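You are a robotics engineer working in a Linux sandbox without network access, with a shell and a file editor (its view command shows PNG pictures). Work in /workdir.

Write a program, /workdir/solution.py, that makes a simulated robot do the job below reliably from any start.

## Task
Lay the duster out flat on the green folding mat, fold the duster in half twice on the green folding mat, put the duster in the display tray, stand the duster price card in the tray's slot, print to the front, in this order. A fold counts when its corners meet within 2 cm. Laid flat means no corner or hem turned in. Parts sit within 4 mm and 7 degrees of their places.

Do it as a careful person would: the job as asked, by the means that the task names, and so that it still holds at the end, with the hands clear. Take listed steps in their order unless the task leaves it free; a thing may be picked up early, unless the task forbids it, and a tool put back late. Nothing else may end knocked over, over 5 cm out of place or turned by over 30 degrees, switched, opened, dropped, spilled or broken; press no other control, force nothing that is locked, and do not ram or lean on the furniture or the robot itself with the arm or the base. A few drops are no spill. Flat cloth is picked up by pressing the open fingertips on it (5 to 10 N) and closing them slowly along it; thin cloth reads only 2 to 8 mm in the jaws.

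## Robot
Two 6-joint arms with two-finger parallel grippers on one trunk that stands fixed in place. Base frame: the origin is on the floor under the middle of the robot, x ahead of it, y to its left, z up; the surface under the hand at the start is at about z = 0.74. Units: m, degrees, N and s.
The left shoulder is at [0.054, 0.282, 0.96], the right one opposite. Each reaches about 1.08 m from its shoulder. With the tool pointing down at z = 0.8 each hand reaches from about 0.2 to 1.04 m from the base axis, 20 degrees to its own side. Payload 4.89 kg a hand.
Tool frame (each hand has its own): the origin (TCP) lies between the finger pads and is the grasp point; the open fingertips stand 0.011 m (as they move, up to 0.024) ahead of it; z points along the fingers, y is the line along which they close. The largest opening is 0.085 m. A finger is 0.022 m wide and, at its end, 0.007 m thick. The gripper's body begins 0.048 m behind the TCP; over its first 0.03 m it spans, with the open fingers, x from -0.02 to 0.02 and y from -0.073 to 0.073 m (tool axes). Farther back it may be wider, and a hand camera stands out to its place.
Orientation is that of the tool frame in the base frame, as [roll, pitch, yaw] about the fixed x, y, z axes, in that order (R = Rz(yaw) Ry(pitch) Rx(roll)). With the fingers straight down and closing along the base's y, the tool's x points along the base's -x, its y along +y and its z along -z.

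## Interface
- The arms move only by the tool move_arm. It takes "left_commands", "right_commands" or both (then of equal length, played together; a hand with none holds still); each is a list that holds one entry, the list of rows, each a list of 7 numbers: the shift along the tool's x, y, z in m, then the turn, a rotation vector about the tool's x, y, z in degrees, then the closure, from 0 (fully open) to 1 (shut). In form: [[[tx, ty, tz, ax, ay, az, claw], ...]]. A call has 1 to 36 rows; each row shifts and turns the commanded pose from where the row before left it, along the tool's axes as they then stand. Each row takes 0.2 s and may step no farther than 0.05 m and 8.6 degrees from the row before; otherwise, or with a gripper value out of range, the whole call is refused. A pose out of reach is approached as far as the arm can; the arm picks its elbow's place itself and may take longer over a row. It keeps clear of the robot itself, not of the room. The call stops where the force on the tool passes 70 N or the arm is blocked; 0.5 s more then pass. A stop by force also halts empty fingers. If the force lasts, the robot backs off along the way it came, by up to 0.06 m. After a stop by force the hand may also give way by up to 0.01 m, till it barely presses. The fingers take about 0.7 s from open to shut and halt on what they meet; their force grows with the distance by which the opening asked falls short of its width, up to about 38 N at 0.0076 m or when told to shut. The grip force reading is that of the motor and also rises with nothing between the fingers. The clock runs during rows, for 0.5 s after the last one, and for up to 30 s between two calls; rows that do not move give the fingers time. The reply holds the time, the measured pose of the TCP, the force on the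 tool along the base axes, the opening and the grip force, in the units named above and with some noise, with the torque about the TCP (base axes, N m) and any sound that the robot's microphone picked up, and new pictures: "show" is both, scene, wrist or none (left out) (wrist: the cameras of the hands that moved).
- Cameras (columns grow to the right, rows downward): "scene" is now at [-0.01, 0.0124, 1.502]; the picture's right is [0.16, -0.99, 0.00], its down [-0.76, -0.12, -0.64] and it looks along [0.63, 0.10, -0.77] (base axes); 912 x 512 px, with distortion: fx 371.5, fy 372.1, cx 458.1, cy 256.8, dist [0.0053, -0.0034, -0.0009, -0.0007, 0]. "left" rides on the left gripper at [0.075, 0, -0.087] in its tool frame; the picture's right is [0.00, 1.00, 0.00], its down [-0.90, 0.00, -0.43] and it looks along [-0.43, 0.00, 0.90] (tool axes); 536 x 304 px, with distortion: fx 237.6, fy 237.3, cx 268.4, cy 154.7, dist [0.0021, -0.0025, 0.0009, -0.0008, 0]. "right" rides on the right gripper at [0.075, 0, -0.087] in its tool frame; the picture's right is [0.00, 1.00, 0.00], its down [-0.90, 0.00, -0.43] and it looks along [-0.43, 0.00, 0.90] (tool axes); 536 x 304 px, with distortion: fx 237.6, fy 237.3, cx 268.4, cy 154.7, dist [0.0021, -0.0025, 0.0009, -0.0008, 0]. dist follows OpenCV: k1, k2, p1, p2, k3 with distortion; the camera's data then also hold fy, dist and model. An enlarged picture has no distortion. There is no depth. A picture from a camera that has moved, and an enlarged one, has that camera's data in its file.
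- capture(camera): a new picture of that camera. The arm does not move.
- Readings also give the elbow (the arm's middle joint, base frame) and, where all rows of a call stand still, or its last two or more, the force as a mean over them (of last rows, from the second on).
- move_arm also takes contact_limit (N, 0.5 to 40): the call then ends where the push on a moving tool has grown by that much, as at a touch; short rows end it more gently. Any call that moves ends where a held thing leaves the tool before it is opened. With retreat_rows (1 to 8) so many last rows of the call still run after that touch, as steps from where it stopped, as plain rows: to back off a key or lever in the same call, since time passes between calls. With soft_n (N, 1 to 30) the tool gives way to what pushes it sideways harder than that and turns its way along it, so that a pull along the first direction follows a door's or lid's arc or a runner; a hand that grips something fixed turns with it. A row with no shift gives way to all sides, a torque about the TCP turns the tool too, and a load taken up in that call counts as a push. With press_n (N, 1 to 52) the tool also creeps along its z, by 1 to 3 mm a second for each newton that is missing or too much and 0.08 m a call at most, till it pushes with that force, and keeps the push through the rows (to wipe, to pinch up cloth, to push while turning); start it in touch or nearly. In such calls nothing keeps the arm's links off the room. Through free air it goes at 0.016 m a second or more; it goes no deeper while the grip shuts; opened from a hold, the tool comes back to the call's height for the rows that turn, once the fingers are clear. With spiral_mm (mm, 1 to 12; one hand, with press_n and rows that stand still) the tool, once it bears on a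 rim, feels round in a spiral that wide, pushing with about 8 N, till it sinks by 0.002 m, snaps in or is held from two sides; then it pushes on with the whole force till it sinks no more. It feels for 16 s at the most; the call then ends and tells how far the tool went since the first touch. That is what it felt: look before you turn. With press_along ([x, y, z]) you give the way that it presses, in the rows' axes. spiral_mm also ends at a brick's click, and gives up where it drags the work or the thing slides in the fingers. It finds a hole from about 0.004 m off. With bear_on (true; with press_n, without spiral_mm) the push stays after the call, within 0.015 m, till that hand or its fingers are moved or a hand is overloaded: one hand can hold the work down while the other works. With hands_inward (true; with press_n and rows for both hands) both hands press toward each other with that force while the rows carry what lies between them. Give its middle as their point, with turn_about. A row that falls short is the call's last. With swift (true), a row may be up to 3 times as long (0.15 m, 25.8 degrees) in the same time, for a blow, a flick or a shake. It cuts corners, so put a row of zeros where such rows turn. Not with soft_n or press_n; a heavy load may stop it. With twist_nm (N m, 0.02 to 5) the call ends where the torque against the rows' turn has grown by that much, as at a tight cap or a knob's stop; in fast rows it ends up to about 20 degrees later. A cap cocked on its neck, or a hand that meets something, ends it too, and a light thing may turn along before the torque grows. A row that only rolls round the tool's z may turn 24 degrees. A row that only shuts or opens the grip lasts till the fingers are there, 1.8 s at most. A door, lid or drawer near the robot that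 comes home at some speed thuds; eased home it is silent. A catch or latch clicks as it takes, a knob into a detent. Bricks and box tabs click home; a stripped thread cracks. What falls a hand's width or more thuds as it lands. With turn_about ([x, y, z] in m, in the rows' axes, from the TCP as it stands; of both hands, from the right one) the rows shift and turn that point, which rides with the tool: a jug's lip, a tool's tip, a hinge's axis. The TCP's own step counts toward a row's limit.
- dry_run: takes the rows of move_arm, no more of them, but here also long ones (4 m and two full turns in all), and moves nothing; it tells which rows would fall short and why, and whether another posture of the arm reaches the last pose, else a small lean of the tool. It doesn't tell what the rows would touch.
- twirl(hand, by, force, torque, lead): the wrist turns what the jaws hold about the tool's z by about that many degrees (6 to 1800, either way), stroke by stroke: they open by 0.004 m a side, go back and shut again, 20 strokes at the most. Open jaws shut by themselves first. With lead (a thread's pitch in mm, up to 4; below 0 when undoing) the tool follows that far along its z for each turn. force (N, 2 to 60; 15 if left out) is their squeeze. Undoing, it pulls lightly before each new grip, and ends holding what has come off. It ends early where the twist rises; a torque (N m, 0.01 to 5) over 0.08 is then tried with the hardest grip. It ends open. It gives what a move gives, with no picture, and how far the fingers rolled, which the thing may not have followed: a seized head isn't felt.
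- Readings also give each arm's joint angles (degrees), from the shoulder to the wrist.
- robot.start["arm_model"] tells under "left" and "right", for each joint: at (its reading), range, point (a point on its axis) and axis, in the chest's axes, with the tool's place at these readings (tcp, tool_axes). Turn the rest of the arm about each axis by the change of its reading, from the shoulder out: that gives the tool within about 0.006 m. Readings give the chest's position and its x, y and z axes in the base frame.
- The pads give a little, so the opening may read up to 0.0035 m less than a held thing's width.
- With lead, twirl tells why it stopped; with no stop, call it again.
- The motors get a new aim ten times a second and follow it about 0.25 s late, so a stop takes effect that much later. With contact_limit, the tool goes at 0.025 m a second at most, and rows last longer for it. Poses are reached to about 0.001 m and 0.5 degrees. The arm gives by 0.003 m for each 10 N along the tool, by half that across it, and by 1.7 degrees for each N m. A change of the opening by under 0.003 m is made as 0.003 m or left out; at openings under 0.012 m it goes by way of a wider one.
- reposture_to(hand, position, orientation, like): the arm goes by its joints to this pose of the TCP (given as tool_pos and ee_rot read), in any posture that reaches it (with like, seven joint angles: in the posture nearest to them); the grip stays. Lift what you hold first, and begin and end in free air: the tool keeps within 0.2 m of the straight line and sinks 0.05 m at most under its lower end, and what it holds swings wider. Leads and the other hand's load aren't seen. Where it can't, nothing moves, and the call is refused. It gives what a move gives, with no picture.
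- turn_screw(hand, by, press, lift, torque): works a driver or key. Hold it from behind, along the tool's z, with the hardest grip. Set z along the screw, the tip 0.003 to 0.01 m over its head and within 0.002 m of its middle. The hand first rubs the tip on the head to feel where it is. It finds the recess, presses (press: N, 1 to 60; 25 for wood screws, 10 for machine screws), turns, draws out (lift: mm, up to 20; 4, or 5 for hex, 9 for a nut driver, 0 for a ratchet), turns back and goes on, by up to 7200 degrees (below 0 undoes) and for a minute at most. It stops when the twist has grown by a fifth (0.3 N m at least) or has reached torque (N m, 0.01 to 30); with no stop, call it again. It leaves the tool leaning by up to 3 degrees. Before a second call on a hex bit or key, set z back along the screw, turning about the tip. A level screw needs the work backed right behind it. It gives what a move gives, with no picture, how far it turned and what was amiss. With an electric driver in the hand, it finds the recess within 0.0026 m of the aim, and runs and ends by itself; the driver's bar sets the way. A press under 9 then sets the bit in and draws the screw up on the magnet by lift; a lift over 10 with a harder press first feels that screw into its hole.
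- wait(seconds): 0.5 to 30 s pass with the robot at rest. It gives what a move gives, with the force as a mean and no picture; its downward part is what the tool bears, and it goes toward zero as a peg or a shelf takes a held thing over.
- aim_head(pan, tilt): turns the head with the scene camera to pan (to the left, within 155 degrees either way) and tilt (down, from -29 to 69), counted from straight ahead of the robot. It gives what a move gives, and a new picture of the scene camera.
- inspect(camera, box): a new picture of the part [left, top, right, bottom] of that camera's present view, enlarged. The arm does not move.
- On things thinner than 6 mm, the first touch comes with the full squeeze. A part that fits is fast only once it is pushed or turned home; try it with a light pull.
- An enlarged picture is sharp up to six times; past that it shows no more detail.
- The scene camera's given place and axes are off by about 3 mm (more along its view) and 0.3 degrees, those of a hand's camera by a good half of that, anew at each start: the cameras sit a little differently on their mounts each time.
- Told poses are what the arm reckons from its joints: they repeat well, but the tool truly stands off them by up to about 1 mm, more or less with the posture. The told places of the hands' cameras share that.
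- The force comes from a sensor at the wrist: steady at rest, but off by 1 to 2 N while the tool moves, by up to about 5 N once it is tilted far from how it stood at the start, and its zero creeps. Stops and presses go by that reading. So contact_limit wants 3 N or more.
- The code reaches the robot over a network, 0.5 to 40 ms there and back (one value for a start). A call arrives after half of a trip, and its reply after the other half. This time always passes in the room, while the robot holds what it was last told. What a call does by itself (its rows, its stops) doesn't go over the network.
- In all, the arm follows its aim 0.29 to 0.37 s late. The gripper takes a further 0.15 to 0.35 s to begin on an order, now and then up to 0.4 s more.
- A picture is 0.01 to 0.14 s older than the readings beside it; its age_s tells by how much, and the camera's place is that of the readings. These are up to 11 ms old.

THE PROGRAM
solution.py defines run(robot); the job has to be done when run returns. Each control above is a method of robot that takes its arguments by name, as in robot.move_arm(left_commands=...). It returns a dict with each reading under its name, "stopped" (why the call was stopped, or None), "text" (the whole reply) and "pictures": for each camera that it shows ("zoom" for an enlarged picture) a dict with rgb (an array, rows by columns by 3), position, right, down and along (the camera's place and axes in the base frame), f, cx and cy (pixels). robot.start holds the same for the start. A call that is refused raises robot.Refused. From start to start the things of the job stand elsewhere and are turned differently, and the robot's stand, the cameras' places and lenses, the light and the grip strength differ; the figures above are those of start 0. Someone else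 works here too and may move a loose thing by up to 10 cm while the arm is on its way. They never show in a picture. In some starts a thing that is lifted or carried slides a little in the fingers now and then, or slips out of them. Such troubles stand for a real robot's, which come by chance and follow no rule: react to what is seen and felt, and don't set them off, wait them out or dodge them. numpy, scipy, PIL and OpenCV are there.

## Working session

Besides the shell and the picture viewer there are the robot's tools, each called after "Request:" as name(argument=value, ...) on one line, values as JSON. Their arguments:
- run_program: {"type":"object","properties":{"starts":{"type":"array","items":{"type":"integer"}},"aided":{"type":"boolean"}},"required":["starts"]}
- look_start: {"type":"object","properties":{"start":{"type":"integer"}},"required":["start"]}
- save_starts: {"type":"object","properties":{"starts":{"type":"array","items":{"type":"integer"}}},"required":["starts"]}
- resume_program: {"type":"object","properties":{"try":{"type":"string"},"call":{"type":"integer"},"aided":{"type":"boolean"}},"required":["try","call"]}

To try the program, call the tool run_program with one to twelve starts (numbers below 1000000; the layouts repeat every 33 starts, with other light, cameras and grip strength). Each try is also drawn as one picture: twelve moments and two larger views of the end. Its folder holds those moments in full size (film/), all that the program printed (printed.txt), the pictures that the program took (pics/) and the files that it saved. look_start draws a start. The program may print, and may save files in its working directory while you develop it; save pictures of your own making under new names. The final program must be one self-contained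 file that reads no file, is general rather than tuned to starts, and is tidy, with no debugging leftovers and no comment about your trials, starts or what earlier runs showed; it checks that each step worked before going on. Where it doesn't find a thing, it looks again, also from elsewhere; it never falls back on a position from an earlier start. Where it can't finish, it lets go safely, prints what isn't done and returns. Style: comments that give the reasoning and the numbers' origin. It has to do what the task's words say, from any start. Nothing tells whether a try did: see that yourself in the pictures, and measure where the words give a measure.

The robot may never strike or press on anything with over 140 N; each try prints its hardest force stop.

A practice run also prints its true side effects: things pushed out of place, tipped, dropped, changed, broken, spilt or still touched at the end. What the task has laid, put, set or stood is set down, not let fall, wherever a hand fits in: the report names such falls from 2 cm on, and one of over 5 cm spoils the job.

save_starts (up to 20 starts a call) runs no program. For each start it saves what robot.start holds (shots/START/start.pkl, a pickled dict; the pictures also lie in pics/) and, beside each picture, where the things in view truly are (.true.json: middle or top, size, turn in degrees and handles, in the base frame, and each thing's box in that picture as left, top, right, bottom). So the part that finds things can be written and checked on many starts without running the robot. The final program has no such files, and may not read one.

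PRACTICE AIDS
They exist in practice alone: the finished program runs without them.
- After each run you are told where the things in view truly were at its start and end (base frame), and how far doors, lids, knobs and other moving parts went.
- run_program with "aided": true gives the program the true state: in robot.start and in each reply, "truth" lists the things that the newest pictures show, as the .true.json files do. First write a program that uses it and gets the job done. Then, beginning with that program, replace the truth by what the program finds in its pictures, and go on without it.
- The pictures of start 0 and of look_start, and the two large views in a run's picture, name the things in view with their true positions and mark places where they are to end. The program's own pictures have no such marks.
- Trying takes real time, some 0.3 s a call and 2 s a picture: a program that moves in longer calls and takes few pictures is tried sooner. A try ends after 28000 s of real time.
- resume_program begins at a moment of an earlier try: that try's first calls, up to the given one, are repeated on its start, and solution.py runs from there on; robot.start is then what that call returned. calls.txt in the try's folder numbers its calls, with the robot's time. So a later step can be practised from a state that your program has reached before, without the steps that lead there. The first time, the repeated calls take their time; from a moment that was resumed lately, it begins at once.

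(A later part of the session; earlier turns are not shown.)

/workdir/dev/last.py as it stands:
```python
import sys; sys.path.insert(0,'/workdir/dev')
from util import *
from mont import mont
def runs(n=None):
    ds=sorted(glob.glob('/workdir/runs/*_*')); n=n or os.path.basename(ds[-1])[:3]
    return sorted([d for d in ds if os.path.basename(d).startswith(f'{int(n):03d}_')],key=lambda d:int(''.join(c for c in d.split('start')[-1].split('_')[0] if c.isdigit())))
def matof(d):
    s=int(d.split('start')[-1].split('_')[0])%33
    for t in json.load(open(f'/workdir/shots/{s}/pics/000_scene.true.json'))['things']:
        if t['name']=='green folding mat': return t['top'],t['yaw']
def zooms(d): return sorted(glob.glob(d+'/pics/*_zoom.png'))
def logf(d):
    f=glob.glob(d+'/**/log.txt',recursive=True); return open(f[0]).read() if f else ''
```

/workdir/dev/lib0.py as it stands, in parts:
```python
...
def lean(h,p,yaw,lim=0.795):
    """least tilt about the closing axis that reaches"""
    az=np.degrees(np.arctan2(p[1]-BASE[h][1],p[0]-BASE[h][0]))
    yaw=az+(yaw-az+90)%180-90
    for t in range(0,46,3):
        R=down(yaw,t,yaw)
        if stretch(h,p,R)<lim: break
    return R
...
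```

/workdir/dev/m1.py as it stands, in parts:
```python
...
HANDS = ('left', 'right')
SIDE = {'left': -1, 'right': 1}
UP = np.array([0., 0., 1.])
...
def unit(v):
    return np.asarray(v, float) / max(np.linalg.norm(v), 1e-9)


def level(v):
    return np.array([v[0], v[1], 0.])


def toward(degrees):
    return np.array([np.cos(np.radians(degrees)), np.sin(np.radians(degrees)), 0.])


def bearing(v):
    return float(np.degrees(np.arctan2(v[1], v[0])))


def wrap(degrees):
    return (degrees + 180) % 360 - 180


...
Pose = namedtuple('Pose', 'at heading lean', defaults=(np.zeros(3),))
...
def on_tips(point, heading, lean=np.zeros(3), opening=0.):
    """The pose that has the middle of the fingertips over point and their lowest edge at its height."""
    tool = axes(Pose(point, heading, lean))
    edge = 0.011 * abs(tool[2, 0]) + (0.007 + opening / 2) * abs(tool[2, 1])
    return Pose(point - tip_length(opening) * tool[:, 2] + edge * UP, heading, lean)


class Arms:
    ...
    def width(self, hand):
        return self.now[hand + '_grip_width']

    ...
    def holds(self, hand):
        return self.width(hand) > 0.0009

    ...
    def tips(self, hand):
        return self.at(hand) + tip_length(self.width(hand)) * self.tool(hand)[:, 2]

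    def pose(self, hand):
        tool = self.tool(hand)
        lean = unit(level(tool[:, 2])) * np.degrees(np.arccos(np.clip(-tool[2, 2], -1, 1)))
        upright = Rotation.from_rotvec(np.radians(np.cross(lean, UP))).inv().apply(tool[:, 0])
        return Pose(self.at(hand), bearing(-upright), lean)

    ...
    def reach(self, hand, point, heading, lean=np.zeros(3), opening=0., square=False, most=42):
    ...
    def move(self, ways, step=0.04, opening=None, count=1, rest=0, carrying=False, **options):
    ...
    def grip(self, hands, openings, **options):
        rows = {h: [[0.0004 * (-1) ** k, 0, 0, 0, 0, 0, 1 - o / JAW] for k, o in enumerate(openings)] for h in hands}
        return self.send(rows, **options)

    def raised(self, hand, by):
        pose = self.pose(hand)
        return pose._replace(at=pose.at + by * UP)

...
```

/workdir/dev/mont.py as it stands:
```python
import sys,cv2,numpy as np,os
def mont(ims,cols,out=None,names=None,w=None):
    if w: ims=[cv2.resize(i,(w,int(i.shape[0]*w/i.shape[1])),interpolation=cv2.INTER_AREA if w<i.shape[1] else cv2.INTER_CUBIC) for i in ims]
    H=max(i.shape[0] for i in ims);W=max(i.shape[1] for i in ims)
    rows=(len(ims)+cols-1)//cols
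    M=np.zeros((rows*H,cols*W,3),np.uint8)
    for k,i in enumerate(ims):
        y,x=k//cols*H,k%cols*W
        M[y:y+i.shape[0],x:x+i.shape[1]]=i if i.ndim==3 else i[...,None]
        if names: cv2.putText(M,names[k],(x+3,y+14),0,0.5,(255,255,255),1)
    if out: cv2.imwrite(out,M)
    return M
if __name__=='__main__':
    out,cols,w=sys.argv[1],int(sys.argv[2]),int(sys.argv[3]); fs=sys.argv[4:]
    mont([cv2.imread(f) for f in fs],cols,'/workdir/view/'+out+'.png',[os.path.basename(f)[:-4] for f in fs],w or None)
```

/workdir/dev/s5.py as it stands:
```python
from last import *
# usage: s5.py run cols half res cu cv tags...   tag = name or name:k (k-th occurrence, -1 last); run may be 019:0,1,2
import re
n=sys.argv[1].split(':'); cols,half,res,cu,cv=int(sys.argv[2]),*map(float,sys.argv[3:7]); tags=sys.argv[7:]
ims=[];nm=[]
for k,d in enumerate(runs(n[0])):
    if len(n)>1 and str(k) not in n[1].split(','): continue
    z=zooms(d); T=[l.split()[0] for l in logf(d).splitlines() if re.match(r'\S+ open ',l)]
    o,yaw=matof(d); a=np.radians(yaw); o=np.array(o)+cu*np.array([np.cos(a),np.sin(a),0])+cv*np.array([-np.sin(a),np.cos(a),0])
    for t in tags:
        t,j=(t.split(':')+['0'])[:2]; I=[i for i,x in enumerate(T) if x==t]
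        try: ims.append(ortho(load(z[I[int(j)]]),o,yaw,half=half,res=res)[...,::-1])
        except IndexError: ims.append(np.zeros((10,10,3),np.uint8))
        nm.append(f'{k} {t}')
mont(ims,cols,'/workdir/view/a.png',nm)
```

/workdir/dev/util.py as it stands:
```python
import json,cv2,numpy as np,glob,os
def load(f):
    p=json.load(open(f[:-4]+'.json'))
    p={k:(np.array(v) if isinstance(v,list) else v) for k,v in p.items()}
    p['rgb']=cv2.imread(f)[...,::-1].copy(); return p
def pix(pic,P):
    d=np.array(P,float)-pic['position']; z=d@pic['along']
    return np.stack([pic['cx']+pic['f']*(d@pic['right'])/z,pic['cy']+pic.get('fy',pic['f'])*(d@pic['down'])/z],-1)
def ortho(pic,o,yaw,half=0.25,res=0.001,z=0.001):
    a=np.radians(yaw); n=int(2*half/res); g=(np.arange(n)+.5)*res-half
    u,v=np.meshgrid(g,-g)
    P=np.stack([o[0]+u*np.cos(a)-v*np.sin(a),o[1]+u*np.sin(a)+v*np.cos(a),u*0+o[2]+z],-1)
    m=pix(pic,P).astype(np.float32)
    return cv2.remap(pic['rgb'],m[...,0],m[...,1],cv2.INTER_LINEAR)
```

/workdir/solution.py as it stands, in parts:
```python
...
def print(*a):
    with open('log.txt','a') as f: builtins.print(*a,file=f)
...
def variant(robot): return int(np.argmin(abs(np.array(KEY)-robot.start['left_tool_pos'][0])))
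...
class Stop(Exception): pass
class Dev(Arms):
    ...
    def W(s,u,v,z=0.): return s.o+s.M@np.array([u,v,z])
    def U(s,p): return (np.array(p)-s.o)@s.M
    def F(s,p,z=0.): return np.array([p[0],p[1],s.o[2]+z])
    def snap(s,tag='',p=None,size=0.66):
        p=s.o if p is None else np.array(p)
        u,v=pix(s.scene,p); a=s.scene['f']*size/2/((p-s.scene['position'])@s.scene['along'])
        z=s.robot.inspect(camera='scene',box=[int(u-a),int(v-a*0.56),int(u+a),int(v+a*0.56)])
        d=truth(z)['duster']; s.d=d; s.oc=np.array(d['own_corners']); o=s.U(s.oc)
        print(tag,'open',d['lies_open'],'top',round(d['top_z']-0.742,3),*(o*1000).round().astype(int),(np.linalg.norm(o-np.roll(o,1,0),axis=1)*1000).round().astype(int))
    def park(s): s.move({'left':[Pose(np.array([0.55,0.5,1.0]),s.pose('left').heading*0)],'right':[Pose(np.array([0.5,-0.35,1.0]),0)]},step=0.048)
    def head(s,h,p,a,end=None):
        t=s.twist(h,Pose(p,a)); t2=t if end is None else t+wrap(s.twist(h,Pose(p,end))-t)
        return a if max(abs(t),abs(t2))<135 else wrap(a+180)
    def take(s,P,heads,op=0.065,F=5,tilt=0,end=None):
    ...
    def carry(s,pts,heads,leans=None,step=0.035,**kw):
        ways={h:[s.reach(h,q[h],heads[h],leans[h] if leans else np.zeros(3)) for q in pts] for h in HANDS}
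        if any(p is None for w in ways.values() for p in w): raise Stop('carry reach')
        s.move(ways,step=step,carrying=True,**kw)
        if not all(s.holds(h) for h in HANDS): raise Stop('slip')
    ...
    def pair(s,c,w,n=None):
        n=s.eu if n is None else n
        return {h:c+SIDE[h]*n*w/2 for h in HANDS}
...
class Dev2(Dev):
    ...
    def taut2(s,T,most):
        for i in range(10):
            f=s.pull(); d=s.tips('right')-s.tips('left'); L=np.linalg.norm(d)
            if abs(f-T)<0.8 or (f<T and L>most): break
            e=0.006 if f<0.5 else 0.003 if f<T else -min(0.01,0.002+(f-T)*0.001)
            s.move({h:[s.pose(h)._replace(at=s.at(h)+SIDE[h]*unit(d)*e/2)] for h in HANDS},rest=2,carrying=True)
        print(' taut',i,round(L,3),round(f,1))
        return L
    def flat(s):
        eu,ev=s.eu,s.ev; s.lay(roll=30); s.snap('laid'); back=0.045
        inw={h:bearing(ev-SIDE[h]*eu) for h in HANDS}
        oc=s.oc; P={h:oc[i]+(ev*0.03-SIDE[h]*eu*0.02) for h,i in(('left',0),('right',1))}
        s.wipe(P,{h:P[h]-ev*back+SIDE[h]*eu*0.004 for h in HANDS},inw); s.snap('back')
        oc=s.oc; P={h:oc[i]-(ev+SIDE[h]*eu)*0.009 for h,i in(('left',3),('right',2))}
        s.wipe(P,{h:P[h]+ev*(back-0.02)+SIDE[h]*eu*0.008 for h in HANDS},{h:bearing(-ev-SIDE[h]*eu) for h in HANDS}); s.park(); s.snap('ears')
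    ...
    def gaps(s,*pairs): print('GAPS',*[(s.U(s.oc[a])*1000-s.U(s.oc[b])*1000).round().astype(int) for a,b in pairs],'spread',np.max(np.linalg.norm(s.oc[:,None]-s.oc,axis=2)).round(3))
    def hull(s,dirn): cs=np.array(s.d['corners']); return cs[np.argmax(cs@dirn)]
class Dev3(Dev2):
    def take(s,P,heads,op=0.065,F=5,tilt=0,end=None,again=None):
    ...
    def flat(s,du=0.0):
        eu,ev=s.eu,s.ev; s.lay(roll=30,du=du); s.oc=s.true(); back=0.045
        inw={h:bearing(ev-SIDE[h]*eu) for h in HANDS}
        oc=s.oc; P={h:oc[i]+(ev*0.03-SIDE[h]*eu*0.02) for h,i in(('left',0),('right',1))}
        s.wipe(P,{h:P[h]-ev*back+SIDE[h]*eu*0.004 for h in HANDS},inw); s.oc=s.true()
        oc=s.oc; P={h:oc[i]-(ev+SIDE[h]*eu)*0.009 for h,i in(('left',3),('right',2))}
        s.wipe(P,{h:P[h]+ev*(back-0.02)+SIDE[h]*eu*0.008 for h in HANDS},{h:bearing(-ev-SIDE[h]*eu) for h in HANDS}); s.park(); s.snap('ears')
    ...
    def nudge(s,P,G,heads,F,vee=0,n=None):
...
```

Request:
resume_program(try="019_start66", call=51, aided=true)

```text
start 66: the program ran to its end; ended at 153 s after 7 calls; force stops 0; side effects: du duster is still touched; picture: runs/021_start66/film.png
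truly, at the start (base frame, m): duster middle [0.859, 0.192, 0.759], its own corners [[0.842, 0.275, 0.743], [0.771, 0.186, 0.743], [0.803, 0.039, 0.743], [0.993, 0.248, 0.743]], 41% lying open; green folding mat top [0.776, 0.206, 0.742], turned -135.0 degrees; tray top [0.497, 0.005, 0.744], turned -135.0 degrees; duster price card middle [0.64, -0.088, 0.782], turned -139.0 degrees; card stand middle [0.641, -0.089, 0.752], turned -139.0 degrees; display tray middle [0.502, 0.001, 0.765], turned -135.0 degrees; travel bottle middle [0.893, 0.493, 0.793], turned -163.0 degrees; price ticket middle [0.981, 0.447, 0.808], turned -135.0 degrees
truly, at the end (base frame, m): duster middle [0.702, 0.155, 0.766], its own corners [[0.668, 0.309, 0.743], [0.627, 0.295, 0.819], [0.838, 0.094, 0.807], [0.843, 0.093, 0.798]], 44% lying open; green folding mat top [0.776, 0.206, 0.742], turned -135.0 degrees; tray top [0.497, 0.005, 0.744], turned -135.0 degrees; duster price card middle [0.64, -0.088, 0.782], turned -139.0 degrees; card stand middle [0.641, -0.089, 0.752], turned -139.0 degrees; display tray middle [0.502, 0.001, 0.765], turned -135.0 degrees; travel bottle middle [0.893, 0.493, 0.793], turned -163.0 degrees; price ticket middle [0.981, 0.447, 0.808], turned -135.0 degrees
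```

```bash
cd /workdir; ls runs | tail -3; cat runs/02[0-9]*/log.txt
```

```text
019_start99
020_start66
021_start66
start open 0.52 top 0.012 [  18 -178    1] [  17 -178    8] [  0 139   3] [  1 139   1] [317   7 317   2]
up open 0.41 top 0.084 [  46 -165   70] [  52 -158   81] [ 25 136  68] [ 29 132  57] [298  14 296  12]
P left F 8 d 0.018 op 0.085 lean [-10. -11.   0.] w 0.0024 z [70. 81.] dt 9.0
P right F 8 d 0.018 op 0.07 lean [-15.  13.   0.] w 0.0027 z [57. 68.] dt 9.0
real 60
start open 0.52 top 0.012 [  18 -178    1] [  17 -178    8] [  0 139   3] [  1 139   1] [317   7 317   2]
up open 0.44 top 0.083 [   4 -149    1] [  42 -168   77] [ 35 123  65] [ 33 127  56] [283  87 292  10]
P left F 8 d 0.032 op 0.07 lean [-10. -11.   0.] w 0.0015 z [ 1. 77.] dt 12.1
P right F 8 d 0.024 op 0.07 lean [-15.  13.   0.] w 0.0032 z [56. 65.] dt 12.1
real 94
```

```bash
cd /workdir; cat > dev/d5.py <<'E'
class Dev5(Dev3):
    def pinch1(s,h,P,head,tilt,op=0.08,F=8,again=None):
        for k in range(3):
            out=s.reach(h,s.F(P,0.002),s.head(h,P,head),toward(head)*tilt,op,square=True)
            if out is None: raise Stop('reach')
            up=lambda z:out._replace(at=out.at+z*UP)
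            if not s.move({h:[up(0.08 if k==0 else 0.03),up(0.025),up(0.008),up(0)]},opening=op): raise Stop('approach')
            t=s.now['t']; st=s.grip([h],[op]*4+list(np.linspace(op,0,9)[1:])+[0]*4,press_n=F)
            for j in range(2):
                if st or s.width(h)>0.012: st=s.grip([h],[0]*6,press_n=F)
            s.move({h:[s.raised(h,0.01)]}); print('pinch',h,k,s.width(h),round(s.now['t']-t,1))
            if s.holds(h): return out.heading
            P=P+toward(head)*0.01
        raise Stop('grip')
    def tip_to(s,h,head,lean):
        s.move({h:[s.reach(h,s.F(s.tips(h),0.012),head,lean)]},carrying=True)
    def over(s,got,n,e,dst,leans,z=0.006,short=0.06,T=1.2,drag=None,side=0,back=0,sweep=0,zs=None,op=0.04):
        sg=np.sign(np.cross(UP,n)@e); c0=s.F((s.tips('left')+s.tips('right'))/2); w=np.linalg.norm(level(s.tips('left')-s.tips('right')))
        n=unit(level(s.tips('right')-s.tips('left')))
        def way(cs,w,nn,lean):
            ways={h:[s.reach(h,s.pair(c,w,nn)[h],got[h]+wrap(bearing(nn)-bearing(n)),lean[h]) for c in cs] for h in HANDS}
            if any(p is None for w in ways.values() for p in w): raise Stop('carry reach')
            return ways
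        if drag is None: s.move(way([c0+e*x+zz*UP for x,zz in((0.03,0.04),(0.08,0.085),(0.12,0.095))],w,n,leans),step=0.025,carrying=True)
        else:
            s.move(way([c0+0.05*UP,(c0+drag)/2+0.04*UP],w,n,leans),step=0.025,carrying=True)
            w=s.taut2(T,w+0.015); s.move(way([drag],w,s.ev,leans),step=0.02,carrying=True)
        s.snap('hang')
        w=s.taut2(T,w+0.015); dst={h:s.F(p) for h,p in dst().items()}
        n2=unit(dst['right']-dst['left']); e2=np.cross(UP,n2)*sg; c1=dst['left']+n2*(w/2+side)-e2*short if side else (dst['left']+dst['right'])/2-e2*short
        if not all(s.holds(h) for h in HANDS): raise Stop('slip')
        s.move(way([c1-e2*x+(z+zz)*UP for x,zz in((0.095,0.075),(0.06,0.035),(0.025,0.008),(0,0))],w,n2,{h:leans[h]-e2*back for h in HANDS}),step=0.02,carrying=True,rest=1)
        print('hands',*[(s.U(s.tips(h))*1000).round() for h in HANDS],[s.width(h) for h in HANDS])
        s.grip(HANDS,[op]*3)
        if sweep:
            P={h:s.pose(h) for h in HANDS}; T={h:s.F(s.tips(h),zs or z) for h in HANDS}
            ways={h:[s.reach(h,T[h]+e2*x,P[h].heading,P[h].lean,op) for x in(0.005,sweep)] for h in HANDS}
            if any(p is None for w in ways.values() for p in w): raise Stop('sweep reach')
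            s.move(ways,step=0.012)
        s.move({h:[s.raised(h,0.1)] for h in HANDS}); s.park()
    def fold1(s,F=4,**kw):
        oc=s.oc; n=unit(level(oc[2]-oc[1])); e=np.cross(UP,n); hd={h:bearing(e-SIDE[h]*n) for h in HANDS}
        got=s.take({'left':oc[1]+toward(hd['left'])*0.019,'right':oc[2]+toward(hd['right'])*0.019},hd,op=0.075,F=7,tilt=-6)
        s.over(got,n,e,lambda:{'left':s.oc[0],'right':s.oc[3]},{h:np.zeros(3) for h in HANDS},drag=s.W(0.22,-0.005,0.17),**kw); s.snap('fold1'); s.gaps((1,0),(2,3))
        for it in range(3):
            oc=s.oc; top={'left':oc[1],'right':oc[2]}; low={'left':oc[0],'right':oc[3]}; n=unit(level(oc[3]-oc[0])); e=np.cross(UP,n)
            if max(np.linalg.norm(top[h]-low[h]) for h in HANDS)<0.009: break
            G={h:level(low[h]-top[h]) for h in HANDS}; P={}
            for h in HANDS:
                if G[h]@e<-0.008: P[h]=top[h]-e*0.10-SIDE[h]*n*0.02; G[h]=G[h]-e*0.01
                else: P[h]=top[h]-(e+SIDE[h]*n)*0.014
            s.nudge(P,G,{h:bearing(-e-SIDE[h]*n) for h in HANDS},F); s.snap('nudged'); s.gaps((1,0),(2,3))
    def spread(s): return np.max(np.linalg.norm(s.oc[:,None]-s.oc,axis=2))
    def to_tray(s,n,e,d=0.022):
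        eu=s.eu; oc=s.oc; a=oc.mean(0); b=s.hull(-n-e); m=unit(level(b-a)); f=np.cross(UP,m); hd={h:bearing(f-SIDE[h]*m) for h in HANDS}; le={h:-SIDE[h]*eu*12 for h in HANDS}
        a=s.hull(-n+e)
        got={'left':s.pinch1('left',a+toward(hd['left'])*d,hd['left'],-6,op=0.085)}; s.tip_to('left',got['left'],le['left']*1.5)
        got['right']=s.pinch1('right',b+toward(hd['right'])*d,hd['right'],4,op=0.085)
        w=np.linalg.norm(s.tips('left')-s.tips('right')); c=s.U((s.tips('left')+s.tips('right'))/2); got={h:got[h]+wrap(bearing(eu)-bearing(m)) for h in HANDS}
        at=lambda u,v,z:s.pair(s.W(u,v,z),w)
        s.carry([at(c[0],c[1]+0.03,0.08),at(c[0],c[1]+0.08,0.16),at(c[0],c[1]+0.1,0.22),at(0.339,0.025,0.22)],got,le,step=0.025); w=s.taut2(1,w+0.01); s.snap('lifted',s.W(0.3,0))
        s.carry([at(0.339,0.025,0.15),at(0.339,-0.02,0.11),at(0.339,-0.08,0.045),at(0.339,-0.121,0.012)],got,le,step=0.02)
        s.grip(HANDS,[0.035]*3); s.move({h:[s.raised(h,0.12)] for h in HANDS}); s.park(); s.snap('tray',s.W(0.3,0)); s.gaps((1,0),(2,0),(3,0))
E
cat > dev/e15.py <<'E'
def go(s,k):
    eu,ev=s.eu,s.ev; kind='AD'[k%2]; back=[0,30][k//2%2]; zs=[None,0.010,0.016][k//4]; f1=[dict(sweep=0.05,zs=0.006),dict(sweep=0.05,zs=0.010),dict(sweep=0.035,zs=0.006,op=0.025)][k%3]
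    print(k,kind,'back',back,'zs',zs,f1)
    s.flat(); s.fold1(short=0.085,**f1)
    oc=s.oc; n=unit(level(oc[3]-oc[0])); e=np.cross(UP,n); fb=s.hull(n-e); ff=s.hull(-n-e)
    hd={'left':bearing(-n-e),'right':bearing(e-n)}; le={'left':-e*12,'right':e*12}
    got={'left':s.pinch1('left',(oc[2]+oc[3])/2+toward(hd['left'])*0.02,hd['left'],-6)}; s.tip_to('left',got['left'],le['left']*1.3)
    if kind=='A': got['right']=s.pinch1('right',fb+toward(hd['right'])*0.02,hd['right'],6)
    else: got['right']=s.pinch1('right',fb+e*0.016-n*0.012,bearing(e),10,op=0.07)
    s.over(got,-e,-n,lambda:{'left':(s.oc[0]+s.oc[1])/2,'right':(s.oc[0]+s.oc[1])/2-e*0.15},le,z=0.011,short=0.07,back=back,side=0.008,sweep=0.05 if zs else 0,zs=zs,op=0.03); s.snap('fold2'); s.gaps((1,0),(2,0),(3,0))
    for it in range(2):
        oc=s.oc; top=oc[3]; low=(oc[0]+oc[1])/2; G=level(low-top)
        if s.spread()<0.012 or np.linalg.norm(G)>0.09: break
        P=top+n*0.10-e*0.02 if G@n<-0.008 and 0 else top+(n-e)*0.016
        s.nudge({'left':P,'right':P-e*0.12},{'left':G,'right':n*(G@n)},{'left':bearing(n-e),'right':bearing(n+e)},3,vee=10,n=-e); s.snap('nudged2'); s.gaps((1,0),(2,0),(3,0))
    if s.spread()<0.04: s.to_tray(n,e)
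    if k<2:
        s.move({'left':[Pose(np.array([0.55,0.5,1.0]),0)]})
        for u,v,z,hd in((0.339,0.0,0.2,90),(0.339,0.06,0.14,90),(0.339,0.06,0.14,180),(0.29,0.12,0.2,90)):
            s.move({'right':[on_tips(s.W(u,v,z),bearing(eu)+hd)]},show='wrist',opening=0.085,rest=2)
def run(robot):
    s=Dev5(robot); t=time.time()
    try: go(s,variant(robot))
    except Stop as e: print('STOPPED',e)
    print('t',s.now['t'],'real',round(time.time()-t))
E
cat dev/m1.py dev/d[1235].py dev/e15.py > solution.py; python3 -c "import ast;ast.parse(open('solution.py').read())"; cat > dev/s6.py <<'E'
from last import *
import re
for d in runs(sys.argv[1]):
    L=logf(d).splitlines(); print(L[0])
    print('  ',re.sub(r'\[ ','[',re.sub(' +',' ',' | '.join(l.replace('GAPS','').split('spread')[0] if l.startswith('GAPS') else l.split()[0]+' '+l.split()[4] if ' open ' in l else l[:60] for l in L[1:] if not l.startswith(('.',' taut','ears','hang','take 0'))))))
E
```

```text
(no output)
```

Request:
run_program(starts=[33,66,99,132,165,198,231,264,297,330,363,396], aided=true)

```text
start 33: the program ran to its end; ended at 162 s after 66 calls; force stops 0; side effects: none; picture: runs/022_start33/film.png
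truly, at the start (base frame, m): duster middle [0.859, 0.192, 0.759], its own corners [[0.842, 0.275, 0.743], [0.771, 0.186, 0.743], [0.803, 0.039, 0.743], [0.993, 0.248, 0.743]], 41% lying open; green folding mat top [0.776, 0.206, 0.742], turned -135.0 degrees; tray top [0.497, 0.005, 0.744], turned -135.0 degrees; duster price card middle [0.64, -0.088, 0.782], turned -139.0 degrees; card stand middle [0.641, -0.089, 0.752], turned -139.0 degrees; travel bottle middle [0.893, 0.493, 0.793], turned -163.0 degrees; display tray middle [0.502, 0.001, 0.765], turned -135.0 degrees; price ticket middle [0.981, 0.447, 0.808], turned -135.0 degrees; travel bottle middle [0.936, 0.556, 0.793], turned -150.0 degrees
truly, at the end (base frame, m): duster middle [0.687, 0.182, 0.753], its own corners [[0.648, 0.28, 0.745], [0.679, 0.274, 0.746], [0.679, 0.204, 0.794], [0.675, 0.14, 0.763]], 24% lying open; green folding mat top [0.776, 0.206, 0.742], turned -135.0 degrees; tray top [0.497, 0.005, 0.744], turned -135.0 degrees; duster price card middle [0.64, -0.088, 0.782], turned -139.0 degrees; card stand middle [0.641, -0.089, 0.752], turned -139.0 degrees; display tray middle [0.502, 0.001, 0.765], turned -135.0 degrees; travel bottle middle [0.893, 0.493, 0.793], turned -163.0 degrees; travel bottle middle [0.936, 0.556, 0.793], turned -150.0 degrees

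start 66: the program ran to its end; ended at 203 s after 72 calls; force stops 0; side effects: none; picture: runs/022_start66/film.png
truly, at the start (base frame, m): duster middle [0.859, 0.192, 0.759], its own corners [[0.842, 0.275, 0.743], [0.771, 0.186, 0.743], [0.803, 0.039, 0.743], [0.993, 0.248, 0.743]], 41% lying open; green folding mat top [0.776, 0.206, 0.742], turned -135.0 degrees; tray top [0.497, 0.005, 0.744], turned -135.0 degrees; duster price card middle [0.64, -0.088, 0.782], turned -139.0 degrees; card stand middle [0.641, -0.089, 0.752], turned -139.0 degrees; display tray middle [0.502, 0.001, 0.765], turned -135.0 degrees; travel bottle middle [0.893, 0.493, 0.793], turned -163.0 degrees; price ticket middle [0.981, 0.447, 0.808], turned -135.0 degrees
truly, at the end (base frame, m): duster middle [0.673, 0.158, 0.751], its own corners [[0.656, 0.269, 0.745], [0.674, 0.269, 0.751], [0.739, 0.202, 0.754], [0.717, 0.087, 0.743]], 24% lying open; green folding mat top [0.776, 0.206, 0.742], turned -135.0 degrees; tray top [0.497, 0.005, 0.744], turned -135.0 degrees; duster price card middle [0.64, -0.088, 0.782], turned -139.0 degrees; card stand middle [0.641, -0.089, 0.752], turned -139.0 degrees; display tray middle [0.502, 0.001, 0.765], turned -135.0 degrees; travel bottle middle [0.893, 0.493, 0.793], turned -163.0 degrees; travel bottle middle [0.936, 0.556, 0.793], turned -150.0 degrees

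start 99: the program ran to its end; ended at 183 s after 67 calls; force stops 0; side effects: none; picture: runs/022_start99/film.png
truly, at the start (base frame, m): duster middle [0.859, 0.192, 0.759], its own corners [[0.842, 0.275, 0.743], [0.771, 0.186, 0.743], [0.803, 0.039, 0.743], [0.993, 0.248, 0.743]], 41% lying open; green folding mat top [0.776, 0.206, 0.742], turned -135.0 degrees; tray top [0.497, 0.005, 0.744], turned -135.0 degrees; duster price card middle [0.64, -0.088, 0.782], turned -139.0 degrees; card stand middle [0.641, -0.089, 0.752], turned -139.0 degrees; display tray middle [0.502, 0.001, 0.765], turned -135.0 degrees
truly, at the end (base frame, m): duster middle [0.695, 0.208, 0.752], its own corners [[0.649, 0.297, 0.744], [0.677, 0.289, 0.749], [0.724, 0.244, 0.788], [0.733, 0.203, 0.756]], 24% lying open; green folding mat top [0.776, 0.206, 0.742], turned -135.0 degrees; tray top [0.497, 0.005, 0.744], turned -135.0 degrees; duster price card middle [0.64, -0.088, 0.782], turned -139.0 degrees; card stand middle [0.641, -0.089, 0.752], turned -139.0 degrees; travel bottle middle [0.893, 0.493, 0.793], turned -163.0 degrees; display tray middle [0.502, 0.001, 0.765], turned -135.0 degrees; travel bottle middle [0.936, 0.556, 0.793], turned -150.0 degrees

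start 132: the program ran to its end; ended at 172 s after 69 calls; force stops 0; side effects: none; picture: runs/022_start132/film.png
truly, at the start (base frame, m): duster middle [0.859, 0.192, 0.759], its own corners [[0.842, 0.275, 0.743], [0.771, 0.186, 0.743], [0.803, 0.039, 0.743], [0.993, 0.248, 0.743]], 41% lying open; green folding mat top [0.776, 0.206, 0.742], turned -135.0 degrees; tray top [0.497, 0.005, 0.744], turned -135.0 degrees; duster price card middle [0.64, -0.088, 0.782], turned -139.0 degrees; card stand middle [0.641, -0.089, 0.752], turned -139.0 degrees; display tray middle [0.502, 0.001, 0.765], turned -135.0 degrees
truly, at the end (base frame, m): duster middle [0.675, 0.155, 0.751], its own corners [[0.66, 0.274, 0.743], [0.665, 0.272, 0.751], [0.728, 0.225, 0.76], [0.702, 0.058, 0.743]], 29% lying open; green folding mat top [0.776, 0.206, 0.742], turned -135.0 degrees; tray top [0.497, 0.005, 0.744], turned -135.0 degrees; duster price card middle [0.64, -0.088, 0.782], turned -139.0 degrees; card stand middle [0.641, -0.089, 0.752], turned -139.0 degrees; travel bottle middle [0.893, 0.493, 0.793], turned -163.0 degrees; display tray middle [0.502, 0.001, 0.765], turned -135.0 degrees; travel bottle middle [0.936, 0.556, 0.793], turned -150.0 degrees

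start 165: the program ran to its end; ended at 167 s after 61 calls; force stops 0; side effects: none; picture: runs/022_start165/film.png
truly, at the start (base frame, m): duster middle [0.859, 0.192, 0.759], its own corners [[0.842, 0.275, 0.743], [0.771, 0.186, 0.743], [0.803, 0.039, 0.743], [0.993, 0.248, 0.743]], 41% lying open; green folding mat top [0.776, 0.206, 0.742], turned -135.0 degrees; tray top [0.497, 0.005, 0.744], turned -135.0 degrees; duster price card middle [0.64, -0.088, 0.782], turned -139.0 degrees; card stand middle [0.641, -0.089, 0.752], turned -139.0 degrees; display tray middle [0.502, 0.001, 0.765], turned -135.0 degrees; travel bottle middle [0.893, 0.493, 0.793], turned -163.0 degrees; price ticket middle [0.981, 0.447, 0.808], turned -135.0 degrees; travel bottle middle [0.936, 0.556, 0.793], turned -150.0 degrees
truly, at the end (base frame, m): duster middle [0.688, 0.213, 0.754], its own corners [[0.656, 0.298, 0.743], [0.691, 0.297, 0.749], [0.698, 0.288, 0.785], [0.669, 0.194, 0.759]], 23% lying open; green folding mat top [0.776, 0.206, 0.742], turned -135.0 degrees; tray top [0.497, 0.005, 0.744], turned -135.0 degrees; duster price card middle [0.64, -0.088, 0.782], turned -139.0 degrees; card stand middle [0.641, -0.089, 0.752], turned -139.0 degrees; travel bottle middle [0.893, 0.493, 0.793], turned -163.0 degrees; display tray middle [0.502, 0.001, 0.765], turned -135.0 degrees; travel bottle middle [0.936, 0.556, 0.793], turned -150.0 degrees

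start 198: the program ran to its end; ended at 169 s after 68 calls; force stops 0; side effects: none; picture: runs/022_start198/film.png
truly, at the start (base frame, m): duster middle [0.859, 0.192, 0.759], its own corners [[0.842, 0.275, 0.743], [0.771, 0.186, 0.743], [0.803, 0.039, 0.743], [0.993, 0.248, 0.743]], 41% lying open; green folding mat top [0.776, 0.206, 0.742], turned -135.0 degrees; tray top [0.497, 0.005, 0.744], turned -135.0 degrees; duster price card middle [0.64, -0.088, 0.782], turned -139.0 degrees; card stand middle [0.641, -0.089, 0.752], turned -139.0 degrees; display tray middle [0.502, 0.001, 0.765], turned -135.0 degrees; travel bottle middle [0.893, 0.493, 0.793], turned -163.0 degrees; price ticket middle [0.981, 0.447, 0.808], turned -135.0 degrees; travel bottle middle [0.936, 0.556, 0.793], turned -150.0 degrees
truly, at the end (base frame, m): duster middle [0.687, 0.195, 0.753], its own corners [[0.653, 0.286, 0.744], [0.683, 0.283, 0.746], [0.699, 0.29, 0.761], [0.721, 0.206, 0.758]], 23% lying open; green folding mat top [0.776, 0.206, 0.742], turned -135.0 degrees; tray top [0.497, 0.005, 0.744], turned -135.0 degrees; duster price card middle [0.64, -0.088, 0.782], turned -139.0 degrees; card stand middle [0.641, -0.089, 0.752], turned -139.0 degrees; travel bottle middle [0.893, 0.493, 0.793], turned -163.0 degrees; display tray middle [0.502, 0.001, 0.765], turned -135.0 degrees; travel bottle middle [0.936, 0.556, 0.793], turned -150.0 degrees

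start 231: the program ran to its end; ended at 159 s after 63 calls; force stops 0; side effects: none; picture: runs/022_start231/film.png
truly, at the start (base frame, m): duster middle [0.859, 0.192, 0.759], its own corners [[0.842, 0.275, 0.743], [0.771, 0.186, 0.743], [0.803, 0.039, 0.743], [0.993, 0.248, 0.743]], 41% lying open; green folding mat top [0.776, 0.206, 0.742], turned -135.0 degrees; tray top [0.497, 0.005, 0.744], turned -135.0 degrees; duster price card middle [0.64, -0.088, 0.782], turned -139.0 degrees; travel bottle middle [0.893, 0.493, 0.793], turned -163.0 degrees; card stand middle [0.641, -0.089, 0.752], turned -139.0 degrees; price ticket middle [0.981, 0.447, 0.808], turned -135.0 degrees; travel bottle middle [0.936, 0.556, 0.793], turned -150.0 degrees; display tray middle [0.502, 0.001, 0.765], turned -135.0 degrees; price ticket middle [1.042, 0.508, 0.808], turned -135.0 degrees; travel bottle middle [0.999, 0.599, 0.793], turned -95.0 degrees
truly, at the end (base frame, m): duster middle [0.683, 0.208, 0.754], its own corners [[0.651, 0.295, 0.743], [0.688, 0.289, 0.748], [0.685, 0.306, 0.743], [0.697, 0.16, 0.778]], 24% lying open; green folding mat top [0.776, 0.206, 0.742], turned -135.0 degrees; tray top [0.497, 0.005, 0.744], turned -135.0 degrees; duster price card middle [0.64, -0.088, 0.782], turned -139.0 degrees; card stand middle [0.641, -0.089, 0.752], turned -139.0 degrees; travel bottle middle [0.893, 0.493, 0.793], turned -163.0 degrees; display tray middle [0.502, 0.001, 0.765], turned -135.0 degrees; travel bottle middle [0.936, 0.556, 0.793], turned -150.0 degrees

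start 264: the program ran to its end; ended at 207 s after 84 calls; force stops 0; side effects: none; picture: runs/022_start264/film.png
truly, at the start (base frame, m): duster middle [0.859, 0.192, 0.759], its own corners [[0.842, 0.275, 0.743], [0.771, 0.186, 0.743], [0.803, 0.039, 0.743], [0.993, 0.248, 0.743]], 41% lying open; green folding mat top [0.776, 0.206, 0.742], turned -135.0 degrees; tray top [0.497, 0.005, 0.744], turned -135.0 degrees; duster price card middle [0.64, -0.088, 0.782], turned -139.0 degrees; card stand middle [0.641, -0.089, 0.752], turned -139.0 degrees; display tray middle [0.502, 0.001, 0.765], turned -135.0 degrees
truly, at the end (base frame, m): duster middle [0.671, 0.222, 0.753], its own corners [[0.646, 0.276, 0.743], [0.681, 0.275, 0.743], [0.673, 0.307, 0.743], [0.665, 0.275, 0.768]], 23% lying open; green folding mat top [0.776, 0.206, 0.742], turned -135.0 degrees; tray top [0.497, 0.005, 0.744], turned -135.0 degrees; duster price card middle [0.64, -0.088, 0.782], turned -139.0 degrees; card stand middle [0.641, -0.089, 0.752], turned -139.0 degrees; travel bottle middle [0.893, 0.493, 0.793], turned -163.0 degrees; display tray middle [0.502, 0.001, 0.765], turned -135.0 degrees; travel bottle middle [0.936, 0.556, 0.793], turned -150.0 degrees

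start 297: the program ran to its end; ended at 160 s after 56 calls; force stops 0; side effects: none; picture: runs/022_start297/film.png
truly, at the start (base frame, m): duster middle [0.859, 0.192, 0.759], its own corners [[0.842, 0.275, 0.743], [0.771, 0.186, 0.743], [0.803, 0.039, 0.743], [0.993, 0.248, 0.743]], 41% lying open; green folding mat top [0.776, 0.206, 0.742], turned -135.0 degrees; tray top [0.497, 0.005, 0.744], turned -135.0 degrees; duster price card middle [0.64, -0.088, 0.782], turned -139.0 degrees; card stand middle [0.641, -0.089, 0.752], turned -139.0 degrees; display tray middle [0.502, 0.001, 0.765], turned -135.0 degrees
truly, at the end (base frame, m): duster middle [0.657, 0.201, 0.754], its own corners [[0.663, 0.294, 0.748], [0.673, 0.276, 0.746], [0.69, 0.286, 0.754], [0.681, 0.179, 0.768]], 21% lying open; green folding mat top [0.776, 0.206, 0.742], turned -135.0 degrees; tray top [0.497, 0.005, 0.744], turned -135.0 degrees; duster price card middle [0.64, -0.088, 0.782], turned -139.0 degrees; card stand middle [0.641, -0.089, 0.752], turned -139.0 degrees; travel bottle middle [0.893, 0.493, 0.793], turned -163.0 degrees; display tray middle [0.502, 0.001, 0.765], turned -135.0 degrees; travel bottle middle [0.936, 0.556, 0.793], turned -150.0 degrees

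start 330: the program ran to its end; ended at 193 s after 71 calls; force stops 0; side effects: none; picture: runs/022_start330/film.png
truly, at the start (base frame, m): duster middle [0.859, 0.192, 0.759], its own corners [[0.842, 0.275, 0.743], [0.771, 0.186, 0.743], [0.803, 0.039, 0.743], [0.993, 0.248, 0.743]], 41% lying open; green folding mat top [0.776, 0.206, 0.742], turned -135.0 degrees; tray top [0.497, 0.005, 0.744], turned -135.0 degrees; duster price card middle [0.64, -0.088, 0.782], turned -139.0 degrees; card stand middle [0.641, -0.089, 0.752], turned -139.0 degrees; display tray middle [0.502, 0.001, 0.765], turned -135.0 degrees
truly, at the end (base frame, m): duster middle [0.696, 0.176, 0.753], its own corners [[0.656, 0.268, 0.744], [0.692, 0.247, 0.745], [0.718, 0.272, 0.743], [0.719, 0.11, 0.769]], 25% lying open; green folding mat top [0.776, 0.206, 0.742], turned -135.0 degrees; tray top [0.497, 0.005, 0.744], turned -135.0 degrees; duster price card middle [0.64, -0.088, 0.782], turned -139.0 degrees; card stand middle [0.641, -0.089, 0.752], turned -139.0 degrees; travel bottle middle [0.893, 0.493, 0.793], turned -163.0 degrees; display tray middle [0.502, 0.001, 0.765], turned -135.0 degrees; travel bottle middle [0.936, 0.556, 0.793], turned -150.0 degrees

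start 363: the program ran to its end; ended at 177 s after 70 calls; force stops 0; side effects: none; picture: runs/022_start363/film.png
truly, at the start (base frame, m): duster middle [0.859, 0.192, 0.759], its own corners [[0.842, 0.275, 0.743], [0.771, 0.186, 0.743], [0.803, 0.039, 0.743], [0.993, 0.248, 0.743]], 41% lying open; green folding mat top [0.776, 0.206, 0.742], turned -135.0 degrees; tray top [0.497, 0.005, 0.744], turned -135.0 degrees; duster price card middle [0.64, -0.088, 0.782], turned -139.0 degrees; card stand middle [0.641, -0.089, 0.752], turned -139.0 degrees; display tray middle [0.502, 0.001, 0.765], turned -135.0 degrees
truly, at the end (base frame, m): duster middle [0.673, 0.177, 0.749], its own corners [[0.668, 0.291, 0.744], [0.672, 0.289, 0.747], [0.678, 0.288, 0.758], [0.721, 0.104, 0.761]], 28% lying open; green folding mat top [0.776, 0.206, 0.742], turned -135.0 degrees; tray top [0.497, 0.005, 0.744], turned -135.0 degrees; duster price card middle [0.64, -0.088, 0.782], turned -139.0 degrees; card stand middle [0.641, -0.089, 0.752], turned -139.0 degrees; travel bottle middle [0.893, 0.493, 0.793], turned -163.0 degrees; display tray middle [0.502, 0.001, 0.765], turned -135.0 degrees; travel bottle middle [0.936, 0.556, 0.793], turned -150.0 degrees

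start 396: the program ran to its end; ended at 143 s after 56 calls; force stops 0; side effects: none; picture: runs/022_start396/film.png
truly, at the start (base frame, m): duster middle [0.859, 0.192, 0.759], its own corners [[0.842, 0.275, 0.743], [0.771, 0.186, 0.743], [0.803, 0.039, 0.743], [0.993, 0.248, 0.743]], 41% lying open; green folding mat top [0.776, 0.206, 0.742], turned -135.0 degrees; tray top [0.497, 0.005, 0.744], turned -135.0 degrees; duster price card middle [0.64, -0.088, 0.782], turned -139.0 degrees; card stand middle [0.641, -0.089, 0.752], turned -139.0 degrees; display tray middle [0.502, 0.001, 0.765], turned -135.0 degrees; travel bottle middle [0.893, 0.493, 0.793], turned -163.0 degrees; price ticket middle [0.981, 0.447, 0.808], turned -135.0 degrees; travel bottle middle [0.936, 0.556, 0.793], turned -150.0 degrees
truly, at the end (base frame, m): duster middle [0.672, 0.156, 0.754], its own corners [[0.65, 0.261, 0.743], [0.667, 0.251, 0.746], [0.669, 0.257, 0.749], [0.675, 0.031, 0.743]], 27% lying open; green folding mat top [0.776, 0.206, 0.742], turned -135.0 degrees; tray top [0.497, 0.005, 0.744], turned -135.0 degrees; duster price card middle [0.64, -0.088, 0.782], turned -139.0 degrees; card stand middle [0.641, -0.089, 0.752], turned -139.0 degrees; travel bottle middle [0.893, 0.493, 0.793], turned -163.0 degrees; display tray middle [0.502, 0.001, 0.765], turned -135.0 degrees; travel bottle middle [0.936, 0.556, 0.793], turned -150.0 degrees
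```

```bash
cd /workdir; python3 dev/s6.py 022 | cut -c1-620; grep -h '^hang' runs/022_*/log.txt | awk 'NR%2==0' | cut -c1-100; python3 dev/s5.py 022 8 0.175 0.002 0.06 0 fold1 nudged:-1 hang:1 fold2
```

```text
0 A back 0 zs None {'sweep': 0.05, 'zs': 0.006}
   hands [105. -142. 6.] [118. 154. 7.] [0.002, 0.0024] | fold1 0.021 | [62 2 -1] [65 -4 9] | nudged 0.024 | [4 2 2] [3 -3 6] | pinch left 0 0.002 10.8 | pinch right 0 0.0032 7.3 | hands [42. -58. 14.] [133. -63. 14.] [0.002, 0.0032] | fold2 0.057 | [-18 26 1] [32 76 49] [80 118 18] | t 161.7 real 675
1 D back 0 zs None {'sweep': 0.05, 'zs': 0.01}
   hands [102. -142. 6.] [116. 154. 7.] [0.0015, 0.0024] | fold1 0.041 | [11 18 9] [40 -11 37] | nudged 0.03 | [-1 1 4] [-2 -5 8] | nudged 0.03 | [0 0 6] [-8 -8 3] | nudged 0.029 | [-3 1 5] [-1 -4 1] | pinch left 0 0.0032 6.4 | pinch right 0 0.0027 6.8 | hands [42. -50. 15.] [149. -54. 17.] [0.0032, 0.0032] | fold2 0.048 | [-13 13 6] [-11 106 9] [86 172 -2] | t 202.7 real 769
2 A back 30 zs None {'sweep': 0.035, 'zs': 0.006, 'op': 0.025}
   hands [100. -152. 6.] [102. 151. 6.] [0.0016, 0.0028] | fold1 0.022 | [69 6 0] [74 0 13] | nudged 0.025 | [4 1 4] [6 -6 14] | nudged 0.021 | [2 1 3] [6 -4 14] | nudged 0.02 | [0 0 3] [4 -4 16] | pinch left 0 0.0028 11.5 | pinch right 0 0.0028 11.8 | hands [24. -71. 17.] [91. -70. 19.] [0.0028, 0.0032] | fold2 0.046 | [-14 25 5] [-16 91 44] [7 126 12] | t 182.9 real 762
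3 D back 30 zs None {'sweep': 0.05, 'zs': 0.006}
   hands [108. -147. 6.] [119. 150. 6.] [0.0017, 0.0023] | fold1 0.048 | [8 18 15] [11 -52 47] | nudged 0.031 | [-3 18 8] [-13 1 28] | nudged 0.025 | [-1 1 9] [-8 -2 0] | nudged 0.02 | [-3 3 9] [-3 -1 1] | pinch left 0 0.0032 11.3 | pinch right 0 0.0 6.3 | pinch right 1 0.0021 12.1 | hands [42. -58. 16.] [159. -62. 17.] [0.0032, 0.0021] | fold2 0.041 | [-2 5 8] [-13 83 17] [123 182 0] | t 172.0 real 699
4 A back 0 zs 0.01 {'sweep': 0.05, 'zs': 0.01}
   hands [99. -147. 6.] [112. 151. 7.] [0.0016, 0.0029] | fold1 0.021 | [74 1 3] [67 -8 19] | nudged 0.021 | [15 1 3] [11 1 10] | nudged 0.02 | [1 2 3] [4 -1 7] | pinch left 0 0.0029 11.4 | pinch right 0 0.0032 11.8 | hands [22. -63. 15.] [96. -66. 14.] [0.0029, 0.0032] | fold2 0.047 | [-24 25 6] [-23 37 42] [64 83 16] | t 166.7 real 693
5 D back 0 zs 0.01 {'sweep': 0.035, 'zs': 0.006, 'op': 0.025}
   hands [102. -149. 6.] [107. 155. 5.] [0.0018, 0.0028] | fold1 0.022 | [77 5 2] [71 2 8] | nudged 0.033 | [2 2 3] [6 -4 8] | nudged 0.029 | [1 0 2] [6 -4 10] | nudged 0.022 | [1 1 2] [4 -4 15] | pinch left 0 0.0028 11.8 | pinch right 0 0.0073 6.6 | hands [31. -60. 14.] [104. -62. 14.] [0.0028, 0.0032] | fold2 0.042 | [-19 23 2] [-35 30 17] [8 105 14] | t 169.1 real 693
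6 A back 30 zs 0.01 {'sweep': 0.05, 'zs': 0.006}
   hands [108. -144. 7.] [115. 152. 6.] [0.0025, 0.0028] | fold1 0.02 | [79 1 3] [63 -4 10] | nudged 0.025 | [3 4 3] [6 1 5] | pinch left 0 0.0028 11.3 | pinch right 0 0.002 11.9 | hands [26. -64. 17.] [103. -67. 17.] [0.0028, 0.002] | fold2 0.059 | [-22 30 5] [-32 16 0] [63 128 35] | t 159.2 real 678
7 D back 30 zs 0.01 {'sweep': 0.05, 'zs': 0.01}
   hands [105. -155. 5.] [102. 150. 6.] [0.0019, 0.0029] | fold1 0.026 | [81 4 3] [71 -4 25] | nudged 0.021 | [2 4 4] [9 1 16] | nudged 0.021 | [1 1 4] [5 -1 15] | nudged 0.021 | [1 1 4] [4 -1 14] | pinch left 0 0.0003 12.9 | pinch left 1 0.0029 7.3 | pinch right 0 0.0035 10.8 | hands [37. -54. 18.] [96. -54. 17.] [0.0029, 0.0035] | fold2 0.05 | [-25 32 5] [-39 62 34] [-9 83 24] | nudged2 0.038 | [-25 25 0] [-33 -10 5] [-17 11 28] | nudged2 0.037 | [-24 25 0] [-41 -3 0] [-13 14 25] | t 206.8 real 800
8 A back 0 zs 0.016 {'sweep': 0.035, 'zs': 0.006, 'op': 0.025}
   hands [104. -142. 6.] [112. 156. 6.] [0.0016, 0.0021] | fold1 0.02 | [74 6 0] [68 1 0] | nudged 0.024 | [4 1 3] [7 -1 2] | pinch left 0 0.0029 11.3 | pinch right 0 0.0031 11.4 | hands [37. -60. 14.] [114. -62. 14.] [0.0029, 0.0036] | fold2 0.046 | [6 20 -2] [-13 25 6] [69 94 20] | t 159.8 real 689
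9 D back 0 zs 0.016 {'sweep': 0.05, 'zs': 0.006}
   hands [103. -139. 6.] [118. 160. 6.] [0.0017, 0.0024] | fold1 0.035 | [75 4 2] [64 -25 33] | nudged 0.038 | [3 3 4] [-64 -42 29] | nudged 0.037 | [4 13 5] [-31 -16 25] | nudged 0.025 | [3 17 5] [73 -11 24] | pinch left 0 0.0031 12.2 | pinch right 0 0.0 15.9 | pinch right 1 0.0024 11.1 | hands [44. -34. 16.] [112. -37. 14.] [0.0031, 0.0024] | fold2 0.045 | [-11 40 1] [-47 41 -1] [67 156 25] | t 193.1 real 778
10 A back 30 zs 0.016 {'sweep': 0.05, 'zs': 0.01}
   hands [106. -139. 7.] [113. 151. 6.] [0.0025, 0.0036] | fold1 0.023 | [8 18 6] [16 -39 11] | nudged 0.019 | [1 5 5] [6 -21 2] | nudged 0.015 | [-1 6 5] [11 3 0] | nudged 0.016 | [0 0 4] [-4 -5 0] | pinch left 0 0.0029 11.0 | pinch right 0 0.0029 6.7 | hands [25. -65. 17.] [145. -67. 16.] [0.0029, 0.0029] | fold2 0.034 | [-1 4 3] [-5 9 14] [95 170 17] | t 177.0 real 732
11 D back 30 zs 0.016 {'sweep': 0.035, 'zs': 0.006, 'op': 0.025}
   hands [107. -144. 7.] [116. 148. 6.] [0.002, 0.0028] | fold1 0.023 | [84 4 4] [69 -4 12] | nudged 0.03 | [1 4 3] [6 1 4] | pinch left 0 0.002 11.8 | pinch right 0 0.0024 5.9 | hands [60. -49. 17.] [154. -52. 18.] [0.002, 0.0024] | fold2 0.044 | [-5 19 3] [-11 16 6] [145 180 0] | t 143.3 real 608
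hang open 0.34 top 0.131 [  34 -130    1] [  32 -125   11] [29 42 93] [139 122   1] [273  11 186 164
hang open 0.29 top 0.13 [  20 -150    1] [   4 -117    3] [ 21  43 110] [85 48 66] [218  36 194  78]
hang open 0.3 top 0.121 [  30 -144    2] [  16 -118    4] [ 15  47 107] [134  90  19] [256  29 195 1
hang open 0.29 top 0.124 [  25 -151    1] [   8 -117    4] [ 13  42 108] [71 61 71] [228  38 191  71
hang open 0.26 top 0.118 [  42 -141    1] [  19 -108    6] [11 24 96] [62 62 56] [211  41 160  74]
hang open 0.27 top 0.121 [  34 -144    2] [  21 -115    5] [ 11  49 114] [93 28 27] [184  32 197 122
hang open 0.28 top 0.138 [  38 -143    3] [  25 -114    5] [ 26  49 106] [100  45  64] [207  32 191 
hang open 0.3 top 0.128 [  41 -129    3] [ 27 -79   6] [ 69  39 126] [119  96   1] [238  52 173 146]
hang open 0.31 top 0.12 [  16 -136    2] [  16 -132   10] [ 24  41 109] [137  66   1] [236   9 200 1
hang open 0.29 top 0.115 [  51 -129    1] [  50 -107    5] [ 30  40 112] [165  95   1] [251  22 182 
hang open 0.3 top 0.126 [  40 -129    3] [  21 -110    8] [31 42 91] [122  79  19] [224  27 174 121]
hang open 0.27 top 0.123 [  25 -154    2] [   9 -128    5] [ 22  36 108] [59 28 50] [191  31 194  69
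```

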